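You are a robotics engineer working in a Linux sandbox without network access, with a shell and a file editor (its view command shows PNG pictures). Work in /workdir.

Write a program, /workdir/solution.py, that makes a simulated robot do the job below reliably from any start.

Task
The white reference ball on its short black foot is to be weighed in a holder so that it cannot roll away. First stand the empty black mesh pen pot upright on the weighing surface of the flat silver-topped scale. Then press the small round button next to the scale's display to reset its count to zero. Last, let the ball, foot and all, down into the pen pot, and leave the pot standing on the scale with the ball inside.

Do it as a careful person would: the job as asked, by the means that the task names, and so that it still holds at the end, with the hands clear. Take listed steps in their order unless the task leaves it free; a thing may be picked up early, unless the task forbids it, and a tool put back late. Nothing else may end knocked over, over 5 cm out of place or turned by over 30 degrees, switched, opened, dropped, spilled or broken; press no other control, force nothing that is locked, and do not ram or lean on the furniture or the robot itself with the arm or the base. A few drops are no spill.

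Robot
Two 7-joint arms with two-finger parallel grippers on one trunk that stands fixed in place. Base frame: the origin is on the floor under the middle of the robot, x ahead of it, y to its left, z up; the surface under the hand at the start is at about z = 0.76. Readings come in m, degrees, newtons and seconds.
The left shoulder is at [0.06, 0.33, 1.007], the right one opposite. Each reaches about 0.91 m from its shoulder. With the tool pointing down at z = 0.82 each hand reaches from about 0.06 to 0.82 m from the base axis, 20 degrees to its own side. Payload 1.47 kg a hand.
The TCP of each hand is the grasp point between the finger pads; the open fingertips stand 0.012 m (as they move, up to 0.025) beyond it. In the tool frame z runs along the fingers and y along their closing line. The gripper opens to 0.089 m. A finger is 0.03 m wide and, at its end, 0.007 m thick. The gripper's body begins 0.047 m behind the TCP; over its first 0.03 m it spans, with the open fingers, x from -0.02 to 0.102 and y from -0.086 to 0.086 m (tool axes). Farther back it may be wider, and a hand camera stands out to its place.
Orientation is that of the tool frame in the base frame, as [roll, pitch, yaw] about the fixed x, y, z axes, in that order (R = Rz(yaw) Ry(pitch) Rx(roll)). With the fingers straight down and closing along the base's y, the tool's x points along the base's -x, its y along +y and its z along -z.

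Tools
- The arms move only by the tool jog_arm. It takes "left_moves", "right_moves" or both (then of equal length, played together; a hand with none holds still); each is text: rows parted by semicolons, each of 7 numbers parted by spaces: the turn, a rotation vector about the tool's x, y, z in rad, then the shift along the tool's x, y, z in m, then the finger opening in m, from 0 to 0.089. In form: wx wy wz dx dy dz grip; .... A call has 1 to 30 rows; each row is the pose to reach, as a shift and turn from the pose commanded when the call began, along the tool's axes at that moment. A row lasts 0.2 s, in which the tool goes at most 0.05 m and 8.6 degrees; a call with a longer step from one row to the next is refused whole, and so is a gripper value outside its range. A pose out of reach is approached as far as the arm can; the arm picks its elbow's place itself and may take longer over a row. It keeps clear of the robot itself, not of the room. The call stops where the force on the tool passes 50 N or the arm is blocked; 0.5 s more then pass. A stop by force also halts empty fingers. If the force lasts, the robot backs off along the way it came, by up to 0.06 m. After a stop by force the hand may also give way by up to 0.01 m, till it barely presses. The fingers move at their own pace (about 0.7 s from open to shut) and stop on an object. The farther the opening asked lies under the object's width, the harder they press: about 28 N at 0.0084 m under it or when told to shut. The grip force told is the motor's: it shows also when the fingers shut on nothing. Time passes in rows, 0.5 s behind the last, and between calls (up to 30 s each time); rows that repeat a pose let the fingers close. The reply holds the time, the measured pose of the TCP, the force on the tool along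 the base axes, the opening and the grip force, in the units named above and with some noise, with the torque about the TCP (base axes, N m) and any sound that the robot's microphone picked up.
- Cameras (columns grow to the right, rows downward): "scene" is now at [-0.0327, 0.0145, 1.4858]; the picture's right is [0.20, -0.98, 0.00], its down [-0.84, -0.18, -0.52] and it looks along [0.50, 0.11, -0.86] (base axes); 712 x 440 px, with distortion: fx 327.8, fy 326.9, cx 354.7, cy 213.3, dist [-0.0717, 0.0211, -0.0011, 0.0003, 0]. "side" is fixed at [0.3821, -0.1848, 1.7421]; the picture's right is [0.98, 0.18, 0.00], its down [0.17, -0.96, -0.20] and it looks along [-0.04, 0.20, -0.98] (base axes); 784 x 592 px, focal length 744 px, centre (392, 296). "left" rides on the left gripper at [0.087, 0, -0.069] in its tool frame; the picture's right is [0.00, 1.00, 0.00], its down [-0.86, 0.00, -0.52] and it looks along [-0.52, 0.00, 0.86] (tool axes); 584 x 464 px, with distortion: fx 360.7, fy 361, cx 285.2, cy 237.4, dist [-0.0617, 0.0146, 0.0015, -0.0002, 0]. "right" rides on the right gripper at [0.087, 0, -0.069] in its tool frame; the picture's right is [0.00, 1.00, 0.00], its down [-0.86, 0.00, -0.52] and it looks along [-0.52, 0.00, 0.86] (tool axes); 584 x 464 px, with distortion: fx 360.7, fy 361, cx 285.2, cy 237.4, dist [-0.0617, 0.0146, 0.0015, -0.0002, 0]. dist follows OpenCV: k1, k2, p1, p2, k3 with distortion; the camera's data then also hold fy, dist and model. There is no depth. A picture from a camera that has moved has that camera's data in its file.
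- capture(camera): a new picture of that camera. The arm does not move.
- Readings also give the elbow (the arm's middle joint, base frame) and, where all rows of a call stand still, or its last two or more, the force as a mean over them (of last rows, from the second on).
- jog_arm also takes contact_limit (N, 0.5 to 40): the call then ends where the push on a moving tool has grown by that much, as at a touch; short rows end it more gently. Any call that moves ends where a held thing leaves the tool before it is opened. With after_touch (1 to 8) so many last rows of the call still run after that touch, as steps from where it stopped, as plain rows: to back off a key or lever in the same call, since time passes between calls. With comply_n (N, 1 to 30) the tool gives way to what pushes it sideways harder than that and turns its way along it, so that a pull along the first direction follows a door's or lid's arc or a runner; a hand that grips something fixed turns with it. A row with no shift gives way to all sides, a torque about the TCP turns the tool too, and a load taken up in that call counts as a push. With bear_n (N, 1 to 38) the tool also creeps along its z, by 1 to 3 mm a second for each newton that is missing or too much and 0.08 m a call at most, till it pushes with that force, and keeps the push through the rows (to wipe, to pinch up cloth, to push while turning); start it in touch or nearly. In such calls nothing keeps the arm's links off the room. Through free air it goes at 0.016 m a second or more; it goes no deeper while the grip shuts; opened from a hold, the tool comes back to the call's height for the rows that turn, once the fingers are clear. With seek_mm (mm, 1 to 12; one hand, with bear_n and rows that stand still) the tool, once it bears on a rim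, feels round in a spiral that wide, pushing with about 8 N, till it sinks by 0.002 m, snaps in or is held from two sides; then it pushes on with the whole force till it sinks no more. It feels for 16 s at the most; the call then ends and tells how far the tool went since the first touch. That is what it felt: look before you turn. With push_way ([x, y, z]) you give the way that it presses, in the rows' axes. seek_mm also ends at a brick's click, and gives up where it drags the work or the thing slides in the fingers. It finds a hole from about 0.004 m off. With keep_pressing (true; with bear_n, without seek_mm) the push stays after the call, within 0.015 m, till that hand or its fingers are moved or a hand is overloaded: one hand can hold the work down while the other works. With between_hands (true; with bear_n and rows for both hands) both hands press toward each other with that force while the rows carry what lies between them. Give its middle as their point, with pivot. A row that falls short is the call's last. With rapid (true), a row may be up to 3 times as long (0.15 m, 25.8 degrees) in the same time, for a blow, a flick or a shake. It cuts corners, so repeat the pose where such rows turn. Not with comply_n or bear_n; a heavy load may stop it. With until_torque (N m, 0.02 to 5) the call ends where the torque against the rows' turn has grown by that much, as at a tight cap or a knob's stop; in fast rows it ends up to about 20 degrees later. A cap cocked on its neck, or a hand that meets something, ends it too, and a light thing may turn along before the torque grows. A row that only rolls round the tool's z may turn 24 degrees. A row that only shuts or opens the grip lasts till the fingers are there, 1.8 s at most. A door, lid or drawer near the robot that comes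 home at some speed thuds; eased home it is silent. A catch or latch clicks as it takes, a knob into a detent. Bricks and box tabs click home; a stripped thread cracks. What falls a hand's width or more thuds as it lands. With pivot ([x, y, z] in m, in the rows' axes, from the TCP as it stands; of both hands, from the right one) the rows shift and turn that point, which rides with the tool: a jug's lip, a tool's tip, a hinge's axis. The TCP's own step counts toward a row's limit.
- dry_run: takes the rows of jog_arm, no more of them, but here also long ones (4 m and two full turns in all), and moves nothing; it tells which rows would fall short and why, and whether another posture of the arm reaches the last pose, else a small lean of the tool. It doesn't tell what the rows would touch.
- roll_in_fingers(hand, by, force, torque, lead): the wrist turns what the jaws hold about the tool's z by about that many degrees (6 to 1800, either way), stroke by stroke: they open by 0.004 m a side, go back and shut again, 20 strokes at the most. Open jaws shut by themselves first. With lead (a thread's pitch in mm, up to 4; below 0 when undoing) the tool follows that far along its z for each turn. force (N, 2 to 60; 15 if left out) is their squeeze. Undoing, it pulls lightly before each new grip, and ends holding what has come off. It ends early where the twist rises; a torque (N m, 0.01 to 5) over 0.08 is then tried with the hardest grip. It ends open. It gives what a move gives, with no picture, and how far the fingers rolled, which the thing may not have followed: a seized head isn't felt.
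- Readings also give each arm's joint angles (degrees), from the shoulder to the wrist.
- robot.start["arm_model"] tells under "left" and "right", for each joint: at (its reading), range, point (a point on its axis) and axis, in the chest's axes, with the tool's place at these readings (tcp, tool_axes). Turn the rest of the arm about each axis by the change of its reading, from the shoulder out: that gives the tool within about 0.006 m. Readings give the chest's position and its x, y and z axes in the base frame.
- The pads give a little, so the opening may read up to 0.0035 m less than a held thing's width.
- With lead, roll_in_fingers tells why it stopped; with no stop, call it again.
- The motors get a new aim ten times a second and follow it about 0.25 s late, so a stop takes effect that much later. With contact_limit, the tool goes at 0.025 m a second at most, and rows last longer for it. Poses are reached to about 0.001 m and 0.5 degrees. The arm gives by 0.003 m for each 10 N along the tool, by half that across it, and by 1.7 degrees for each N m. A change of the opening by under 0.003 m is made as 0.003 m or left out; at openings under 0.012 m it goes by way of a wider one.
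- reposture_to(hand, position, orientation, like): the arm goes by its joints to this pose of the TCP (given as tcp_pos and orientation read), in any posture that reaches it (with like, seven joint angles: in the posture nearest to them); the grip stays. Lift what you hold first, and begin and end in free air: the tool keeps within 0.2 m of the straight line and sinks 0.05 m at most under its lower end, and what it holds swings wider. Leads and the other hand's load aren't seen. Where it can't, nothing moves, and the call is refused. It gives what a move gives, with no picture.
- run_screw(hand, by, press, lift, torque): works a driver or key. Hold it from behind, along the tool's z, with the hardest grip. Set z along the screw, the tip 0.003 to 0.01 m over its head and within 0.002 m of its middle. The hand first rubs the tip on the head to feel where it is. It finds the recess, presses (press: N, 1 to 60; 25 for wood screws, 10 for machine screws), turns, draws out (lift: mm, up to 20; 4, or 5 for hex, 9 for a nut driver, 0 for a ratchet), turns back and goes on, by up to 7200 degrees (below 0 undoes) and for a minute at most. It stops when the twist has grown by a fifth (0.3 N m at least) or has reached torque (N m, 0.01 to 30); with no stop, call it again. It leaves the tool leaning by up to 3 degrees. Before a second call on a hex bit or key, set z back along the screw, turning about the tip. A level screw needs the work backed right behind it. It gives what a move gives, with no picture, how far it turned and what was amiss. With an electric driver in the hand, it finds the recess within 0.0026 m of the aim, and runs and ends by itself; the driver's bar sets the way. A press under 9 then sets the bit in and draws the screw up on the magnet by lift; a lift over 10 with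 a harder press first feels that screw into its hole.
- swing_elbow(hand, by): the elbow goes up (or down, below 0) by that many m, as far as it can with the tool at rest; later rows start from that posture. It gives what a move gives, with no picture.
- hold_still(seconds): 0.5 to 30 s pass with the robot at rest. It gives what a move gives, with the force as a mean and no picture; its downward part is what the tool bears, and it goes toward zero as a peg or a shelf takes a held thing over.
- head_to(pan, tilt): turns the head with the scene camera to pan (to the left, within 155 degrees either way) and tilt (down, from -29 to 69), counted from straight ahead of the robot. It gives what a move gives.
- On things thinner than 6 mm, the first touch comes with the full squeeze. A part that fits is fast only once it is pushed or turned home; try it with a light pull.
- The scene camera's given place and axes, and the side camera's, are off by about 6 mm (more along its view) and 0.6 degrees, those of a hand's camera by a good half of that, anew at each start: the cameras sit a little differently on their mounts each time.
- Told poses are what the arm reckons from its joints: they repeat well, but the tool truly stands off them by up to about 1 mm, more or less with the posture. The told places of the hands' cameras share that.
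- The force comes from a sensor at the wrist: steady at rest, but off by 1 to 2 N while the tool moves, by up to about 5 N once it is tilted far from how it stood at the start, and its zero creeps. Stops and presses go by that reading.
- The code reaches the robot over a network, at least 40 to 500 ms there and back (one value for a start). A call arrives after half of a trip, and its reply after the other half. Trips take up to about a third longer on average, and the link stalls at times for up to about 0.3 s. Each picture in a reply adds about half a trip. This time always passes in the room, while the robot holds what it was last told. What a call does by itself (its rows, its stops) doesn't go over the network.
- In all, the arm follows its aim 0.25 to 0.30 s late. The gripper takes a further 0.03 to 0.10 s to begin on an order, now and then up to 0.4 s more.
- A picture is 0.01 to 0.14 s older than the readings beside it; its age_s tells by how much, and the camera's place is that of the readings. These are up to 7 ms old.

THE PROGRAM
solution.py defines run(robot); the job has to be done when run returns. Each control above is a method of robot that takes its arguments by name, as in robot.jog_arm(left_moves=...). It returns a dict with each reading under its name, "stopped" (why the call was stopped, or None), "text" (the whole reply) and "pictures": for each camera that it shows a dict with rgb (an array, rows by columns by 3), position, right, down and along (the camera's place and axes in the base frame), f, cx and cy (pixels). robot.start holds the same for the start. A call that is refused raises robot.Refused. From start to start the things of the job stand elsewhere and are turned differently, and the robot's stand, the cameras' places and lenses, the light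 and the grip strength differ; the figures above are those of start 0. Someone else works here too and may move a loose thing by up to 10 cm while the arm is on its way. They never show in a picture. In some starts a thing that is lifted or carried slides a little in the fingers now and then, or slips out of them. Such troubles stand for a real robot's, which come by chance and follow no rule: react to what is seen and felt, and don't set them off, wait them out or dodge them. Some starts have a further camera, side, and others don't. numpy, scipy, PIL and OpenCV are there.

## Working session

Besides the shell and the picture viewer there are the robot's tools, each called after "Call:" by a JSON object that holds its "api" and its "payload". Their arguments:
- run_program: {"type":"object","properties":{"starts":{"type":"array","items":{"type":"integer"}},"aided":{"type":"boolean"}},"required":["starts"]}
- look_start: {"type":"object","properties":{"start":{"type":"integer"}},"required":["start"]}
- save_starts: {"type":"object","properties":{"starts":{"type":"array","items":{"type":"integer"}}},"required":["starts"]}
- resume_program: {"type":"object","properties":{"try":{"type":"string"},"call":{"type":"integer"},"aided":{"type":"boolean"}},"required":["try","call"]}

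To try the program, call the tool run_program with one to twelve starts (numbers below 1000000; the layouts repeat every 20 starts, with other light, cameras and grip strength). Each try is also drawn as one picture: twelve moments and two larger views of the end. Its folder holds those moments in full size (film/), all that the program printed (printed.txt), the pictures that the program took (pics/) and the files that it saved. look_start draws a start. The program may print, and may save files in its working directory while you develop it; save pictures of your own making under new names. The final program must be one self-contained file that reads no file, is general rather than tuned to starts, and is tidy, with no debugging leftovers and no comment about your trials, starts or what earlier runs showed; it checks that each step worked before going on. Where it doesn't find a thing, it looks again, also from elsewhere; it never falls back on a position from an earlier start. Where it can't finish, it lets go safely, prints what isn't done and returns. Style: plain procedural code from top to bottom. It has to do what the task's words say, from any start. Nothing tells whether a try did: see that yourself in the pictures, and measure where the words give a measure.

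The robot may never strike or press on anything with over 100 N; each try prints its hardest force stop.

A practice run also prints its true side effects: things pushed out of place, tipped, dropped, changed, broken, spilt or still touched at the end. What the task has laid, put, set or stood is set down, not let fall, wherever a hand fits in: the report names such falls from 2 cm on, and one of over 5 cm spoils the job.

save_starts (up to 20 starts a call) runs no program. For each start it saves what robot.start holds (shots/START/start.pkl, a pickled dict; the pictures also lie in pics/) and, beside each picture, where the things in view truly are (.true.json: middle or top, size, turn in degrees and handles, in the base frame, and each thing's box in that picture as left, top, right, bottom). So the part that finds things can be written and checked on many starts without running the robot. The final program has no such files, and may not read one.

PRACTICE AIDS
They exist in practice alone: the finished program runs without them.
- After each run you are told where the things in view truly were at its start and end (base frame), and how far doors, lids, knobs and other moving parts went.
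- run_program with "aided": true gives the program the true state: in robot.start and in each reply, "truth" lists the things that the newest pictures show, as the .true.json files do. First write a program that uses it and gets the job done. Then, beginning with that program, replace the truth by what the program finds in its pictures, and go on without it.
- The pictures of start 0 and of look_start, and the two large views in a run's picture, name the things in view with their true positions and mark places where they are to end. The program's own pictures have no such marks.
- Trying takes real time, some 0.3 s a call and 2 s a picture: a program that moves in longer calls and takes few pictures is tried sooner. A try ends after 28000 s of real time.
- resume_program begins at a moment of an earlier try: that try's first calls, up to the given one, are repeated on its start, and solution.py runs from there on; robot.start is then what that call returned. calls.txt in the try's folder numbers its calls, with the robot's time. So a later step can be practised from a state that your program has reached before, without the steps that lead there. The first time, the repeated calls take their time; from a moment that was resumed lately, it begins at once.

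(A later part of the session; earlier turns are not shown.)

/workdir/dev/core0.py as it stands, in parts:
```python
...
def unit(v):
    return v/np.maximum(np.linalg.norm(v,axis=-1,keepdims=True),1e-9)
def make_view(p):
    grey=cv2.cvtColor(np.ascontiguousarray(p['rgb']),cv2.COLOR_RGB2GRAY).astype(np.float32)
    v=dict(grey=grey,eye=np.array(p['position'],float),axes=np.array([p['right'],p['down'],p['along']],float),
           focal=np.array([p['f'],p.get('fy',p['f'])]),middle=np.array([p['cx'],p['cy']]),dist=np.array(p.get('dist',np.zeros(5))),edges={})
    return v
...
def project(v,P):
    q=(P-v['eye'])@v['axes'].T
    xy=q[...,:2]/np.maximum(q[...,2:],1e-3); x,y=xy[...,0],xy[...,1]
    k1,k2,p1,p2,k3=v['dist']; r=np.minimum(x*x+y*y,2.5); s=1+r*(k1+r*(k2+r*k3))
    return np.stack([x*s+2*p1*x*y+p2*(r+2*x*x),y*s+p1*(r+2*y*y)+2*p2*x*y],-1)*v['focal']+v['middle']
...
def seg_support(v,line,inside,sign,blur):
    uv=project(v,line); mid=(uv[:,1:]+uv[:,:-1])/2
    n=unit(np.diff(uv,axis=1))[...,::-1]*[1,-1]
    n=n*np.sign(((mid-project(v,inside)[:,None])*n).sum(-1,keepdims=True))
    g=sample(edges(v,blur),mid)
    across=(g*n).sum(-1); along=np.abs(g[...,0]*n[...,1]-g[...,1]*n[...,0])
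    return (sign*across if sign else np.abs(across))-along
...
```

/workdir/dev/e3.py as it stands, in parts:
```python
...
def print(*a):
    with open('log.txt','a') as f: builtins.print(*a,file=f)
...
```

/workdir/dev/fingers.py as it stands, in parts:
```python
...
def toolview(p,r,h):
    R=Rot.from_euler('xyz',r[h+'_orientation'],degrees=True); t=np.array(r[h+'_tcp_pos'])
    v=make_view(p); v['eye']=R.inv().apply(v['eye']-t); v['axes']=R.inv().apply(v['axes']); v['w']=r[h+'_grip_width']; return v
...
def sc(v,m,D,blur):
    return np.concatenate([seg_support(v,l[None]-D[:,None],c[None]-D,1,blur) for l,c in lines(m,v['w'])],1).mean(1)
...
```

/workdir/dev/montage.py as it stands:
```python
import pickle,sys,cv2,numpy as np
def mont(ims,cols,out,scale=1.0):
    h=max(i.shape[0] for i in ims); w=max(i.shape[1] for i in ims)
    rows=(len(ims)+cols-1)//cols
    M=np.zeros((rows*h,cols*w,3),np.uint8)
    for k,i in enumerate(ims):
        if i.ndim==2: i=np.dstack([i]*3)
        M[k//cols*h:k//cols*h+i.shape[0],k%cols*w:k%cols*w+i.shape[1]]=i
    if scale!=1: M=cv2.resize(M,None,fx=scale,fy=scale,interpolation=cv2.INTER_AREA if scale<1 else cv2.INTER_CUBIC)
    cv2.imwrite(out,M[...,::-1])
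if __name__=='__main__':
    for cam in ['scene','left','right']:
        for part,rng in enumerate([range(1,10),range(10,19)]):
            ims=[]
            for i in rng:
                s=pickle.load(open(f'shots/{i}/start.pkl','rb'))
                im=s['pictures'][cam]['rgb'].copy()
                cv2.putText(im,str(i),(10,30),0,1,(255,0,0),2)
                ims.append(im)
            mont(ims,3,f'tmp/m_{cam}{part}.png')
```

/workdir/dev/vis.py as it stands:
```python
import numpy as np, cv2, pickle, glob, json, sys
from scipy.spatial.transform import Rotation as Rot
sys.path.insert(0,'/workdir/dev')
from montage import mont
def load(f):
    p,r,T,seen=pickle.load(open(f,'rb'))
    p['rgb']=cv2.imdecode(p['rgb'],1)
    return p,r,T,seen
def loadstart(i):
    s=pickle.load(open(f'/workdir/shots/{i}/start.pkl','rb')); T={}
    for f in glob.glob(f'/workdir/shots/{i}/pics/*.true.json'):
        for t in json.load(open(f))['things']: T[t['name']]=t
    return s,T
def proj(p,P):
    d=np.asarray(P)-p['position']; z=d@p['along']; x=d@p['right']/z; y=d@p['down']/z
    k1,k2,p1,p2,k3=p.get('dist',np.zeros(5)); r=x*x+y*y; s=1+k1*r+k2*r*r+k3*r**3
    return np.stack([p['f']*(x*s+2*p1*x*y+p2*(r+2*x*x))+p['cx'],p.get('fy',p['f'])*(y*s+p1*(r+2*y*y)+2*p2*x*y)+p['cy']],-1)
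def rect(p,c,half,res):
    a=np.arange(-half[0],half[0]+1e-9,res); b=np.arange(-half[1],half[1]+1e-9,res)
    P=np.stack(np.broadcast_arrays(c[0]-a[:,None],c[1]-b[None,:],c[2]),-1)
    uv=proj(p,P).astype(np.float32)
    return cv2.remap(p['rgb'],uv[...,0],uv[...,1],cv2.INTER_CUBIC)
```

View /workdir/tmp/a.png

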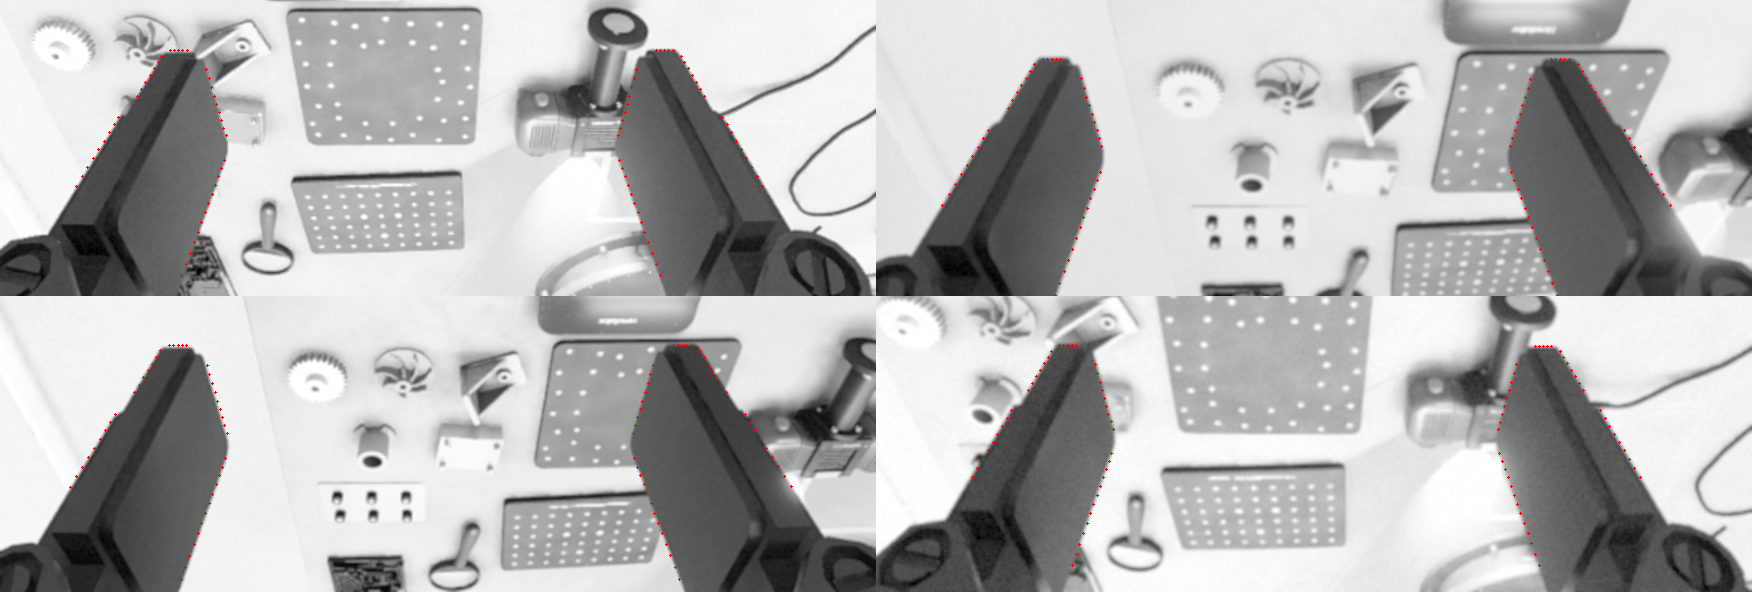

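```bash
cd /workdir; cat > dev/models.py <<'E'
import sys; sys.path.insert(0,'/workdir/dev')
from vis import *; from core0 import *
import fingers, os
FM=np.array([-0.014,0.0115,0.015,0.0075,0.0117,0.0086])
M=dict(s_hl=0.108,s_hw=0.083,s_r=0.02,d_x=-0.086,d_hl=0.012,d_hw=0.030,d_z=0.0005,b_r=0.009,b_z=0.002,
       p_ro=0.040,p_top=0.097,p_low=0.092,p_ri=0.0365,p_rb=0.039,p_b0=0.001,p_b1=0.005,p_rs=0.038,
       f_r=0.016,f_0=0.0005,f_1=0.005,st_r=0.0035,ba_r=0.015,ba_h=0.044)
def frame(v,c,a):
    """toward-camera and sideways unit vectors across axis a"""
    d=v['eye']-c; side=unit(np.cross(a,d)); near=np.cross(side,a)
    return near,side,d
def arc(c,e1,e2,r,a0,a1,n):
    t=np.radians(np.linspace(a0,a1,n+1))[None,:,None]
    return c[:,None]+r*(np.cos(t)*e1[:,None]+np.sin(t)*e2[:,None])
def line(p,q,n):
    return np.linspace(p,q,n+1,axis=1)
def scale_parts(v,P,m=M):
    c=P[:,:3]; f=np.stack([np.cos(P[:,3]),np.sin(P[:,3]),0*P[:,3]],1); l=np.cross(UP,f)
    at=lambda x,y,z=0:c+x*f+y*l+z*UP
    out=[]; hl,hw,r=m['s_hl'],m['s_hw'],m['s_r']
    for sx in(-1,1):
        out.append((line(at(sx*hl,r-hw),at(sx*hl,hw-r),10),c,0))
        out.append((line(at(r-hl,sx*hw),at(hl-r,sx*hw),12),c,0))
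        for sy in(-1,1): out.append((arc(at(sx*(hl-r),sy*(hw-r)),sx*f,sy*l,r,0,90,3),c,0))
        d=at(m['d_x'],0,m['d_z'])
        out.append((line(d+sx*m['d_hl']*f-0.028*l,d+sx*m['d_hl']*f+0.028*l,7),d,-1))
        out.append((line(d-0.010*f+sx*m['d_hw']*l,d+0.010*f+sx*m['d_hw']*l,5),d,-1))
    b=at(-0.086,-0.055,m['b_z']); out.append((arc(b,f,l,m['b_r'],0,360,10),b,0))
    return out
def pot_parts(v,P,m=M):
    b=P[:,:3]; a=unit(P[:,3:6]); top=b+0.095*a
    near,side,d=frame(v,top,a)
    up=((d*a).sum(1,keepdims=True)>0)
    hi=b+a*np.where(up,m['p_top'],m['p_low']); lo=b+a*np.where(up,m['p_low'],m['p_top'])
    out=[(arc(hi,near,side,m['p_ro'],90,270,18),top,1),(arc(lo,near,side,m['p_ro'],-90,90,14),top,0),
         (arc(lo,near,side,m['p_ri'],90,270,14),top,0),(arc(hi,near,side,m['p_ri'],-90,90,14),top,0),
         (arc(b+m['p_b0']*a,near,side,m['p_rb'],-70,70,12),b,1)]
    cs=np.clip(m['p_rs']/np.maximum((d*near).sum(1,keepdims=True),1e-6),0,1)
    for s in(-1,1):
        o=m['p_rs']*(cs*near+s*np.sqrt(1-cs**2)*side)
        out.append((line(b+0.008*a+o,b+0.085*a+o,6),b+0.05*a,1))
    return out
def ball_parts(v,P,m=M):
    c=P[:,:3]; a=unit(P[:,3:6]); b=c-m['ba_h']*a
    near,side,d=frame(v,b,a); up=((d*a).sum(1,keepdims=True)>0)
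    hi=b+a*np.where(up,m['f_1'],m['f_0']); lo=b+a*np.where(up,m['f_0'],m['f_1'])
    ray=unit(c-v['eye']); s2=unit(np.cross(ray,a)+1e-6); e=np.cross(s2,ray)
    dist=np.linalg.norm(c-v['eye'],axis=1)[:,None,None]
    out=[(arc(c,e,s2,m['ba_r']/np.sqrt(1-(m['ba_r']/dist)**2),0,360,24),c,-1),
         (arc(hi,near,side,m['f_r'],90,270,10),b,1),(arc(lo,near,side,m['f_r'],-90,90,10),b,1)]
    for s in(-1,1): out.append((line(b+0.010*a+s*m['st_r']*side,b+0.027*a+s*m['st_r']*side,3),b+0.018*a,1))
    return out
def score(parts,v,P,blur,m=M,detail=False):
    S=[seg_support(v,l,c,s,blur) for l,c,s in parts(v,P,m)]
    if detail: return [round(float(x.mean()),2) for x in S]
    return np.concatenate(S,1).mean(1)
def calib(d,h):
    f=f'{d}/cal_{h}.npy'
    if not os.path.exists(f):
        p,r,T,_=load(glob.glob(f'{d}/*survey_{h}.pkl')[0]); v=fingers.toolview(p,r,h)
        s,x=cem(lambda D:fingers.sc(v,FM,D,4.0),[0,0,0],[0.004]*3); s,x=cem(lambda D:fingers.sc(v,FM,D,1.2),x,[0.001]*3)
        np.save(f,x)
    return np.load(f)
def getview(f,cal=True):
    p,r,T,seen=load(f); v=make_view(p); h=f[:-4].split('_')[-1]
    if cal and h!='scene':
        v['eye']=v['eye']+Rot.from_euler('xyz',r[h+'_orientation'],degrees=True).apply(calib(os.path.dirname(f),h))
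    v['rgb']=p['rgb']; v['r']=r
    return v,T,seen
def draw(v,parts,P,z=1.0,im=None):
    if im is None: im=cv2.resize(v['rgb'],None,fx=z,fy=z,interpolation=cv2.INTER_CUBIC)
    for l,c,s in parts(v,np.array([P],float)):
        for u in project(v,l[0]): cv2.circle(im,(int((u[0]+.5)*z),int((u[1]+.5)*z)),1,(255,0,0) if s else (0,200,0),-1)
    return im
def truepose(T,kind):
    if kind=='scale': t=T['bench scale']; return np.r_[t['centre'][:2],0.778,np.radians(t['yaw']+90)]
    if kind=='pot': t=T['pen pot']; return np.r_[np.array(t['centre'])-[0,0,0.049],0,0,1]
    t=T['reference sphere']; return np.r_[np.array(t['centre'])+[0,0,0.015],0,0,1]
PARTS=dict(scale=scale_parts,pot=pot_parts,ball=ball_parts)
E
cat > dev/acc.py <<'E'
from models import *
np.set_printoptions(precision=1,suppress=True)
dirs=sorted(glob.glob('/workdir/runs/005_*'))+[f'/workdir/runs/004_start{i}' for i in(0,1,2,5)]
for kind,name in[('scale','survey_right'),('scale','btn95_right'),('pot','pot96_right'),('pot','pot885_right'),('pot','potset_right'),('pot','ballraised_left'),('ball','ball92_left'),('ball','ball85_left'),('ball','balldown_left')]:
  for cal,free in((0,2),(1,2),(1,3)):
    E=[];S=[]
    for d in dirs:
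        fs=sorted(glob.glob(f'{d}/*{name}.pkl'))
        if not fs: continue
        v,T,seen=getview(fs[0 if 'survey' in name else -1],cal)
        if kind=='pot' and T['pen pot']['tilt']>1 or kind=='ball' and T['reference sphere']['tilt']>1: continue
        P0=truepose(T,kind)
        def f(X,blur):
            P=np.tile(P0,(len(X),1)); P[:,:free]+=X; return score(PARTS[kind],v,P,blur)
        s,x=cem(lambda X:f(X,3.0),np.zeros(free),[0.004]*free,8,120); s,x=cem(lambda X:f(X,1.2),x,[0.0015]*free,8,120)
        E.append(x*1000);S.append(s)
    E=np.array(E); print(kind,name,'cal',cal,'mean',E.mean(0),'sd',E.std(0),'max',abs(E).max(0),'score %.2f %.2f'%(min(S),np.mean(S)))
E
cd dev; time python3 acc.py
```

```text
scale survey_right cal 0 mean [-1.2  0.8] sd [3.4 3.9] max [6.9 7.9] score 0.37 0.53
scale survey_right cal 1 mean [-0.5 -0.7] sd [2.5 1.9] max [4.3 4.4] score 0.35 0.54
scale survey_right cal 1 mean [-2.8 -3.6  5.5] sd [2.8 2.7 5.9] max [ 5.8  7.5 13.8] score 0.45 0.57
scale btn95_right cal 0 mean [-1.6 -0. ] sd [2.4 2.7] max [5.6 5.2] score 0.25 0.46
scale btn95_right cal 1 mean [-0.8 -0.2] sd [1.4 0.7] max [2.7 1.5] score 0.45 0.53
scale btn95_right cal 1 mean [-1.3  0.   1.3] sd [1.1 0.8 1.5] max [2.6 1.5 4. ] score 0.49 0.54
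pot pot96_right cal 0 mean [-2.1  0.5] sd [2.4 3. ] max [6.6 7.1] score 0.18 0.38
pot pot96_right cal 1 mean [-1.8 -0.3] sd [2.  1.4] max [4.2 3.4] score 0.37 0.42
pot pot96_right cal 1 mean [-3.6 -0.1  4.9] sd [1.9 0.5 2.3] max [5.5 1.2 6.8] score 0.42 0.50
pot pot885_right cal 0 mean [-1.5  1.3] sd [2.5 3. ] max [5.4 8.9] score 0.13 0.33
pot pot885_right cal 1 mean [-3.2  0.1] sd [1.2 0.6] max [4.9 1.3] score 0.29 0.38
pot pot885_right cal 1 mean [-3.6  0.   2.4] sd [0.7 0.4 1. ] max [5.  1.1 3.8] score 0.30 0.48
pot potset_right cal 0 mean [-2.6  0. ] sd [2.2 2.1] max [5.9 4.3] score 0.14 0.28
pot potset_right cal 1 mean [-3.7 -0.3] sd [1.1 0.7] max [6.4 1.7] score 0.23 0.26
pot potset_right cal 1 mean [ 0.6  0.1 -3.8] sd [3.1 1.  4.2] max [6.2 3.2 7.6] score 0.31 0.36
pot ballraised_left cal 0 mean [ 1.1 -0.8] sd [5.8 5.5] max [10.5 11.6] score 0.14 0.24
pot ballraised_left cal 1 mean [-2.8  2.6] sd [1.7 1.8] max [7.1 5.6] score 0.17 0.24
pot ballraised_left cal 1 mean [-6.6  5.4  4.9] sd [4.5 3.9 4.7] max [15.3 10.4 12.4] score 0.21 0.30
ball ball92_left cal 0 mean [ 1.2 -0.8] sd [3.3 2. ] max [5.7 4.8] score 0.24 0.30
ball ball92_left cal 1 mean [-0.3 -0.2] sd [0.7 0.5] max [1.7 1.2] score 0.29 0.32
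ball ball92_left cal 1 mean [-2.2 -0.3  2.7] sd [0.7 0.5 1. ] max [3.  1.4 4.5] score 0.30 0.33
ball ball85_left cal 0 mean [ 1.1 -0.8] sd [3.1 2. ] max [5.3 5. ] score 0.11 0.22
ball ball85_left cal 1 mean [-0.2 -0.4] sd [0.5 0.4] max [1.3 1.1] score 0.21 0.30
ball ball85_left cal 1 mean [-1.  -0.4  1.2] sd [0.5 0.4 0.9] max [1.9 1.1 3.7] score 0.24 0.30
ball balldown_left cal 0 mean [ 0.5 -1.3] sd [3.9 3.6] max [7.6 9.3] score 0.04 0.10
ball balldown_left cal 1 mean [-0.9 -1.8] sd [0.7 1.3] max [2.3 4.7] score 0.08 0.13
ball balldown_left cal 1 mean [-4.  -1.8  4.2] sd [2.8 1.5 3.7] max [ 9.5  4.5 11.2] score 0.08 0.14
real	0m38.459s
user	0m37.071s
sys	0m1.648s
```

```bash
cd /workdir/dev; cat > fitdims.py <<'E'
from models import *
dirs=sorted(glob.glob('/workdir/runs/005_*'))+[f'/workdir/runs/004_start{i}' for i in(0,1,2,5)]
sets=dict(scale=(['btn95_right','btn87_right','ball92_left'],'s_ d_ b_r b_z'),pot=(['pot96_right','pot885_right','potset_right','ballraised_left'],'p_'),ball=(['ball92_left','ball85_left'],'f_ st_ ba_'))
m=dict(M)
for kind,(names,pre) in sets.items():
    D=[]
    for d in dirs:
        for name in names:
            fs=sorted(glob.glob(f'{d}/*{name}.pkl'))
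            if not fs: continue
            v,T,seen=getview(fs[-1])
            if kind=='pot' and T['pen pot']['tilt']>0 or kind=='ball' and T['reference sphere']['tilt']>0: continue
            D.append([v,truepose(T,kind)[None],truepose(T,kind)[None]])
    keys=[k for k in m if any(k.startswith(p) for p in pre.split())]
    for it in range(3):
        for k in keys:
            vals=m[k]+np.arange(-8,9)*(0.0005 if it==0 else 0.0002)
            s=[np.mean([score(PARTS[kind],v,P,1.2,{**m,k:x})[0] for v,P,_ in D]) for x in vals]
            m[k]=round(float(vals[np.argmax(s)]),4)
        off=[]
        for e in D:
            v,_,P0=e
            def f(X):
                P=np.tile(P0,(len(X),1)); P[:,:2]+=X; return score(PARTS[kind],v,P,1.2,m)-1e4*(X**2).sum(1)
            s_,x=cem(f,[0,0],[0.001]*2,5,80); off.append(x)
        off=np.array(off); 
        for e,x in zip(D,off-off.mean(0)): e[1]=e[2].copy(); e[1][0,:2]+=x
        print(kind,round(max(s),3),off.mean(0).round(4),{k:m[k] for k in keys})
    print(np.mean([score(PARTS[kind],v,P,1.2,m,True) for v,P,_ in D],0).round(2))
E
time python3 fitdims.py
```

```text
scale 0.34 [ 0.0002 -0.    ] {'s_hl': 0.11, 's_hw': 0.084, 's_r': 0.0205, 'd_x': -0.087, 'd_hl': 0.012, 'd_hw': 0.03, 'd_z': 0.0005, 'b_r': 0.0085, 'b_z': 0.002}
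scale 0.401 [-0.0001  0.0001] {'s_hl': 0.1096, 's_hw': 0.084, 's_r': 0.0199, 'd_x': -0.0868, 'd_hl': 0.012, 'd_hw': 0.03, 'd_z': 0.0005, 'b_r': 0.0085, 'b_z': 0.0024}
scale 0.403 [-0.0001  0.    ] {'s_hl': 0.1096, 's_hw': 0.084, 's_r': 0.0197, 'd_x': -0.0868, 'd_hl': 0.012, 'd_hw': 0.03, 'd_z': 0.0005, 'b_r': 0.0085, 'b_z': 0.0024}
[0.51 0.52 0.44 0.43 0.37 0.36 0.21 0.45 0.34 0.2  0.32 0.45 0.43]
pot 0.417 [-0.      0.0001] {'p_ro': 0.0385, 'p_top': 0.0965, 'p_low': 0.0925, 'p_ri': 0.0405, 'p_rb': 0.043, 'p_b0': -0.003, 'p_b1': 0.001, 'p_rs': 0.0395}
pot 0.519 [-0.0001  0.0001] {'p_ro': 0.0387, 'p_top': 0.0963, 'p_low': 0.0939, 'p_ri': 0.0405, 'p_rb': 0.0442, 'p_b0': -0.0036, 'p_b1': -0.0006, 'p_rs': 0.0397}
pot 0.529 [-0.0001  0.0001] {'p_ro': 0.0389, 'p_top': 0.0961, 'p_low': 0.0939, 'p_ri': 0.0405, 'p_rb': 0.0442, 'p_b0': -0.0038, 'p_b1': -0.0022, 'p_rs': 0.0397}
[0.7  0.48 0.62 0.55 0.34 0.29 0.47]
ball 0.29 [ 0.0002 -0.    ] {'f_r': 0.017, 'f_0': 0.0015, 'f_1': 0.005, 'st_r': 0.004, 'ba_r': 0.0145, 'ba_h': 0.0445}
ball 0.328 [ 0.     -0.0001] {'f_r': 0.0168, 'f_0': 0.0017, 'f_1': 0.0062, 'st_r': 0.004, 'ba_r': 0.0147, 'ba_h': 0.0447}
ball 0.33 [ 0.0001 -0.0001] {'f_r': 0.0168, 'f_0': 0.0019, 'f_1': 0.0064, 'st_r': 0.004, 'ba_r': 0.0147, 'ba_h': 0.0449}
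[ 0.32  0.3   0.66 -0.12 -0.16]
real	1m17.457s
user	1m17.352s
sys	0m0.300s
```

```bash
cd /workdir/dev; cat > ov.py <<'E'
from models import *
ims=[]
def crop(v,kind,T,half,size=480):
    P=truepose(T,kind); c=project(v,(P[:3]+([0,0,0.06] if kind=='pot' else [0,0,-0.02]))[None])[0]
    z=size/(2*half); im=draw(v,PARTS[kind],P,z); im=cv2.copyMakeBorder(im,size,size,size,size,0)
    x,y=int(c[0]*z)+size//2,int(c[1]*z)+size//2; return im[y:y+size,x:x+size]
for d,n,k,h in[(9,'pot96_right','pot',105),(9,'pot885_right','pot',150),(9,'potset_right','pot',115),(9,'ballraised_left','pot',130),(9,'ball92_left','ball',50),(9,'ball85_left','ball',70),(9,'balldown_left','ball',90),(10,'ball85_left','ball',70)]:
    v,T,_=getview(sorted(glob.glob(f'/workdir/runs/005_start{d}/*{n}.pkl'))[-1]); ims.append(crop(v,k,T,h))
mont(ims,4,'/workdir/tmp/a.png')
E
python3 ov.py
```

```text
(no output)
```

View /workdir/tmp/a.png

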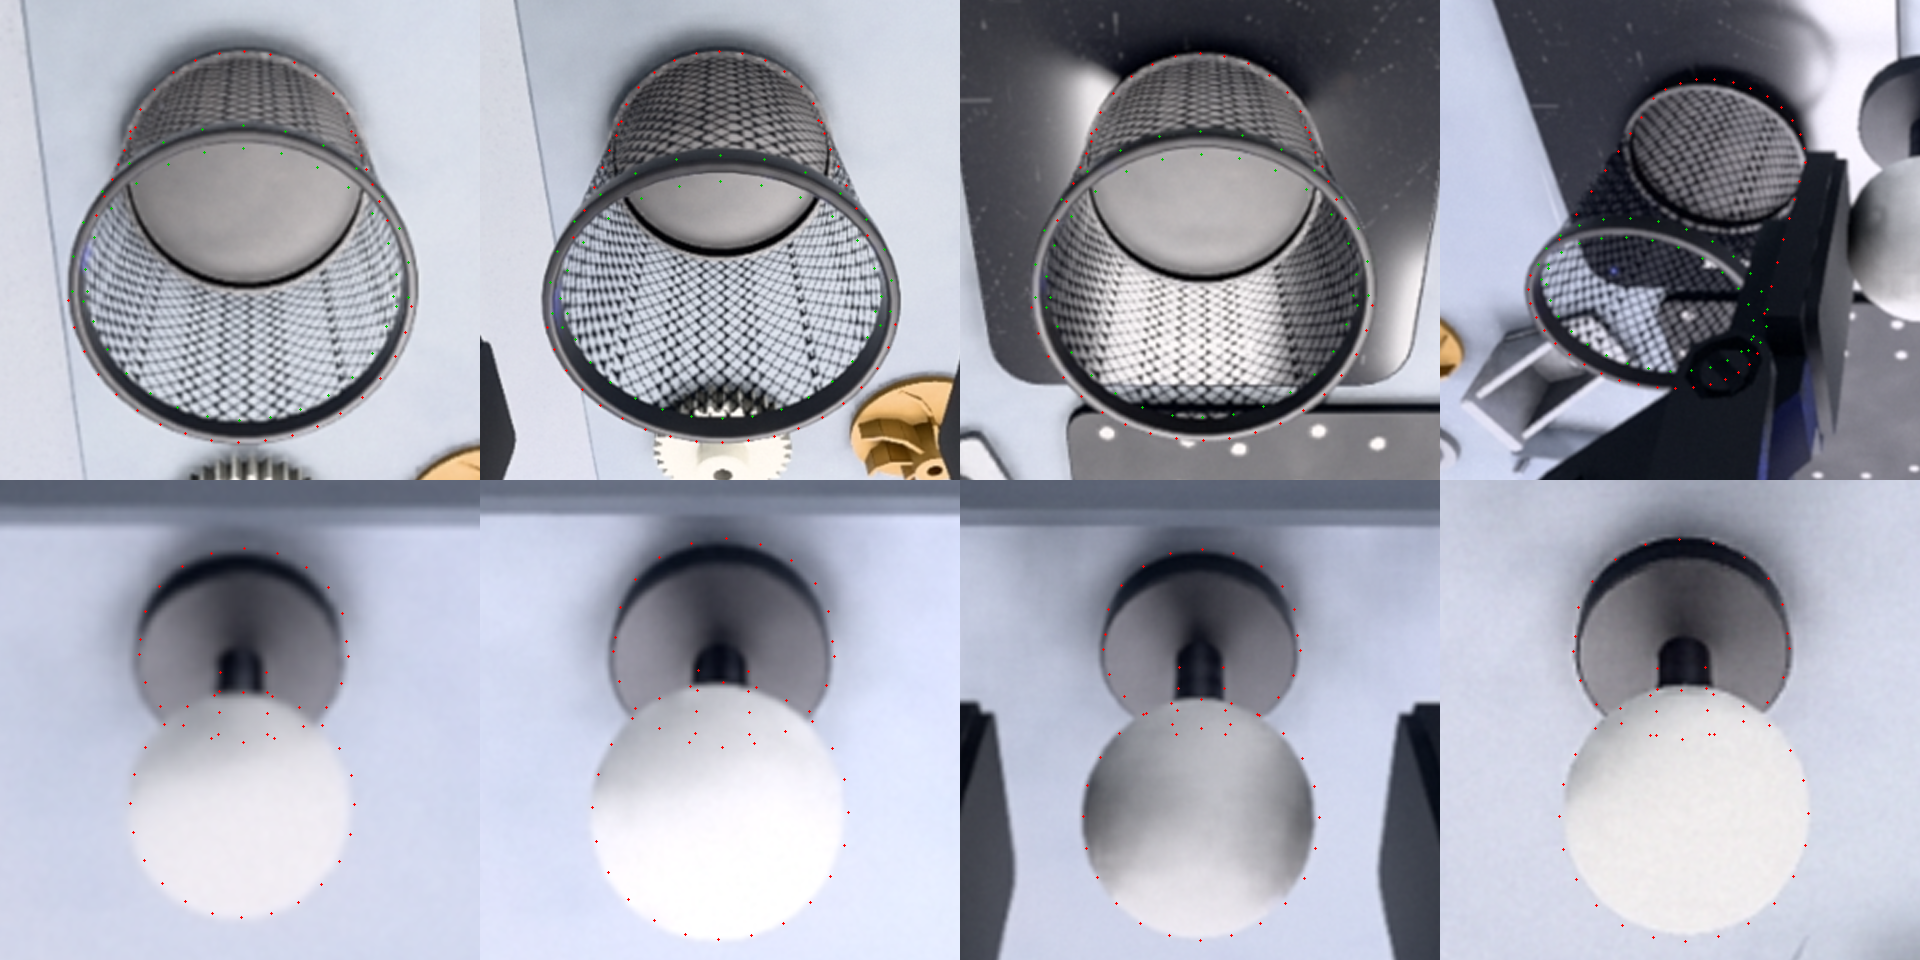

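```bash
cd /workdir/dev; cat > scan.py <<'E'
from models import *
dirs=sorted(glob.glob('/workdir/runs/005_*'))+[f'/workdir/runs/004_start{i}' for i in(0,1,2,5)]
np.set_printoptions(precision=2,suppress=True,linewidth=200)
out=[]
for names in (['pot96_right'],['pot885_right'],['potset_right','ballover_left']):
    D=[]
    for d in dirs:
        for name in names:
            fs=sorted(glob.glob(f'{d}/*{name}.pkl'))
            if not fs: continue
            v,T,seen=getview(fs[-1])
            if T['pen pot']['tilt']>0: continue
            P0=truepose(T,'pot')[None]
            m={**M,'p_ro':0.0389,'p_top':0.0961,'p_low':0.0939,'p_ri':0.0405,'p_rb':0.0442,'p_b0':-0.0038,'p_rs':0.0397}
            def f(X):
                P=np.tile(P0,(len(X),1)); P[:,:2]+=X; return score(pot_parts,v,P,1.2,m)-1e4*(X**2).sum(1)
            s_,x=cem(f,[0,0],[0.001]*2,5,80); P0[0,:2]+=x
            D.append((v,P0))
    row=[]
    for hs in (np.arange(0.104,0.086,-0.0005),np.arange(0.012,-0.006,-0.0005)):
        for a0,a1 in((100,260),(-80,80)):
            rs=np.arange(0.034,0.0451,0.00025); H,R=np.meshgrid(hs,rs,indexing='ij'); A=0
            for v,P in D:
                c=P[:,:3]+H.reshape(-1,1)*UP; a=np.tile(UP,(len(c),1)); near,side,d=frame(v,c,a)
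                A=A+seg_support(v,arc(c,near,side,R.reshape(-1,1,1),a0,a1,16),c,1,1.2).mean(1)*np.array([1,0])[:,None]+seg_support(v,arc(c,near,side,R.reshape(-1,1,1),a0,a1,16),c,-1,1.2).mean(1)*np.array([0,1])[:,None]
            A=A.reshape(2,*H.shape)/len(D)
            s=[]
            for k in(0,1):
                i,j=np.unravel_index(A[k].argmax(),H.shape); s.append('%s r %.4f h %.4f s %.2f'%('+-'[k],rs[j],hs[i],A[k].max()))
            print(names[0],'rim' if hs[0]>.05 else 'base','far' if a0>0 else 'near',s)
E
python3 scan.py
```

```text
pot96_right rim far ['+ r 0.0383 h 0.0980 s 0.80', '- r 0.0388 h 0.0900 s 0.71']
pot96_right rim near ['+ r 0.0408 h 0.0940 s 0.46', '- r 0.0378 h 0.0895 s 0.43']
pot96_right base far ['+ r 0.0393 h 0.0095 s 0.68', '- r 0.0380 h 0.0030 s 0.65']
pot96_right base near ['+ r 0.0443 h -0.0035 s 0.47', '- r 0.0343 h 0.0105 s -0.02']
pot885_right rim far ['+ r 0.0385 h 0.0965 s 0.79', '- r 0.0385 h 0.0900 s 0.57']
pot885_right rim near ['+ r 0.0415 h 0.0935 s 0.55', '- r 0.0400 h 0.0955 s 0.49']
pot885_right base far ['+ r 0.0403 h 0.0055 s 0.62', '- r 0.0380 h 0.0035 s 0.55']
pot885_right base near ['+ r 0.0398 h 0.0115 s 0.43', '- r 0.0418 h 0.0105 s 0.07']
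potset_right rim far ['+ r 0.0388 h 0.0960 s 0.65', '- r 0.0380 h 0.0910 s 0.32']
potset_right rim near ['+ r 0.0418 h 0.0955 s 0.20', '- r 0.0403 h 0.0970 s 0.61']
potset_right base far ['+ r 0.0393 h 0.0080 s 0.74', '- r 0.0383 h 0.0025 s 0.73']
potset_right base near ['+ r 0.0393 h 0.0110 s 0.46', '- r 0.0420 h 0.0120 s 0.25']
```

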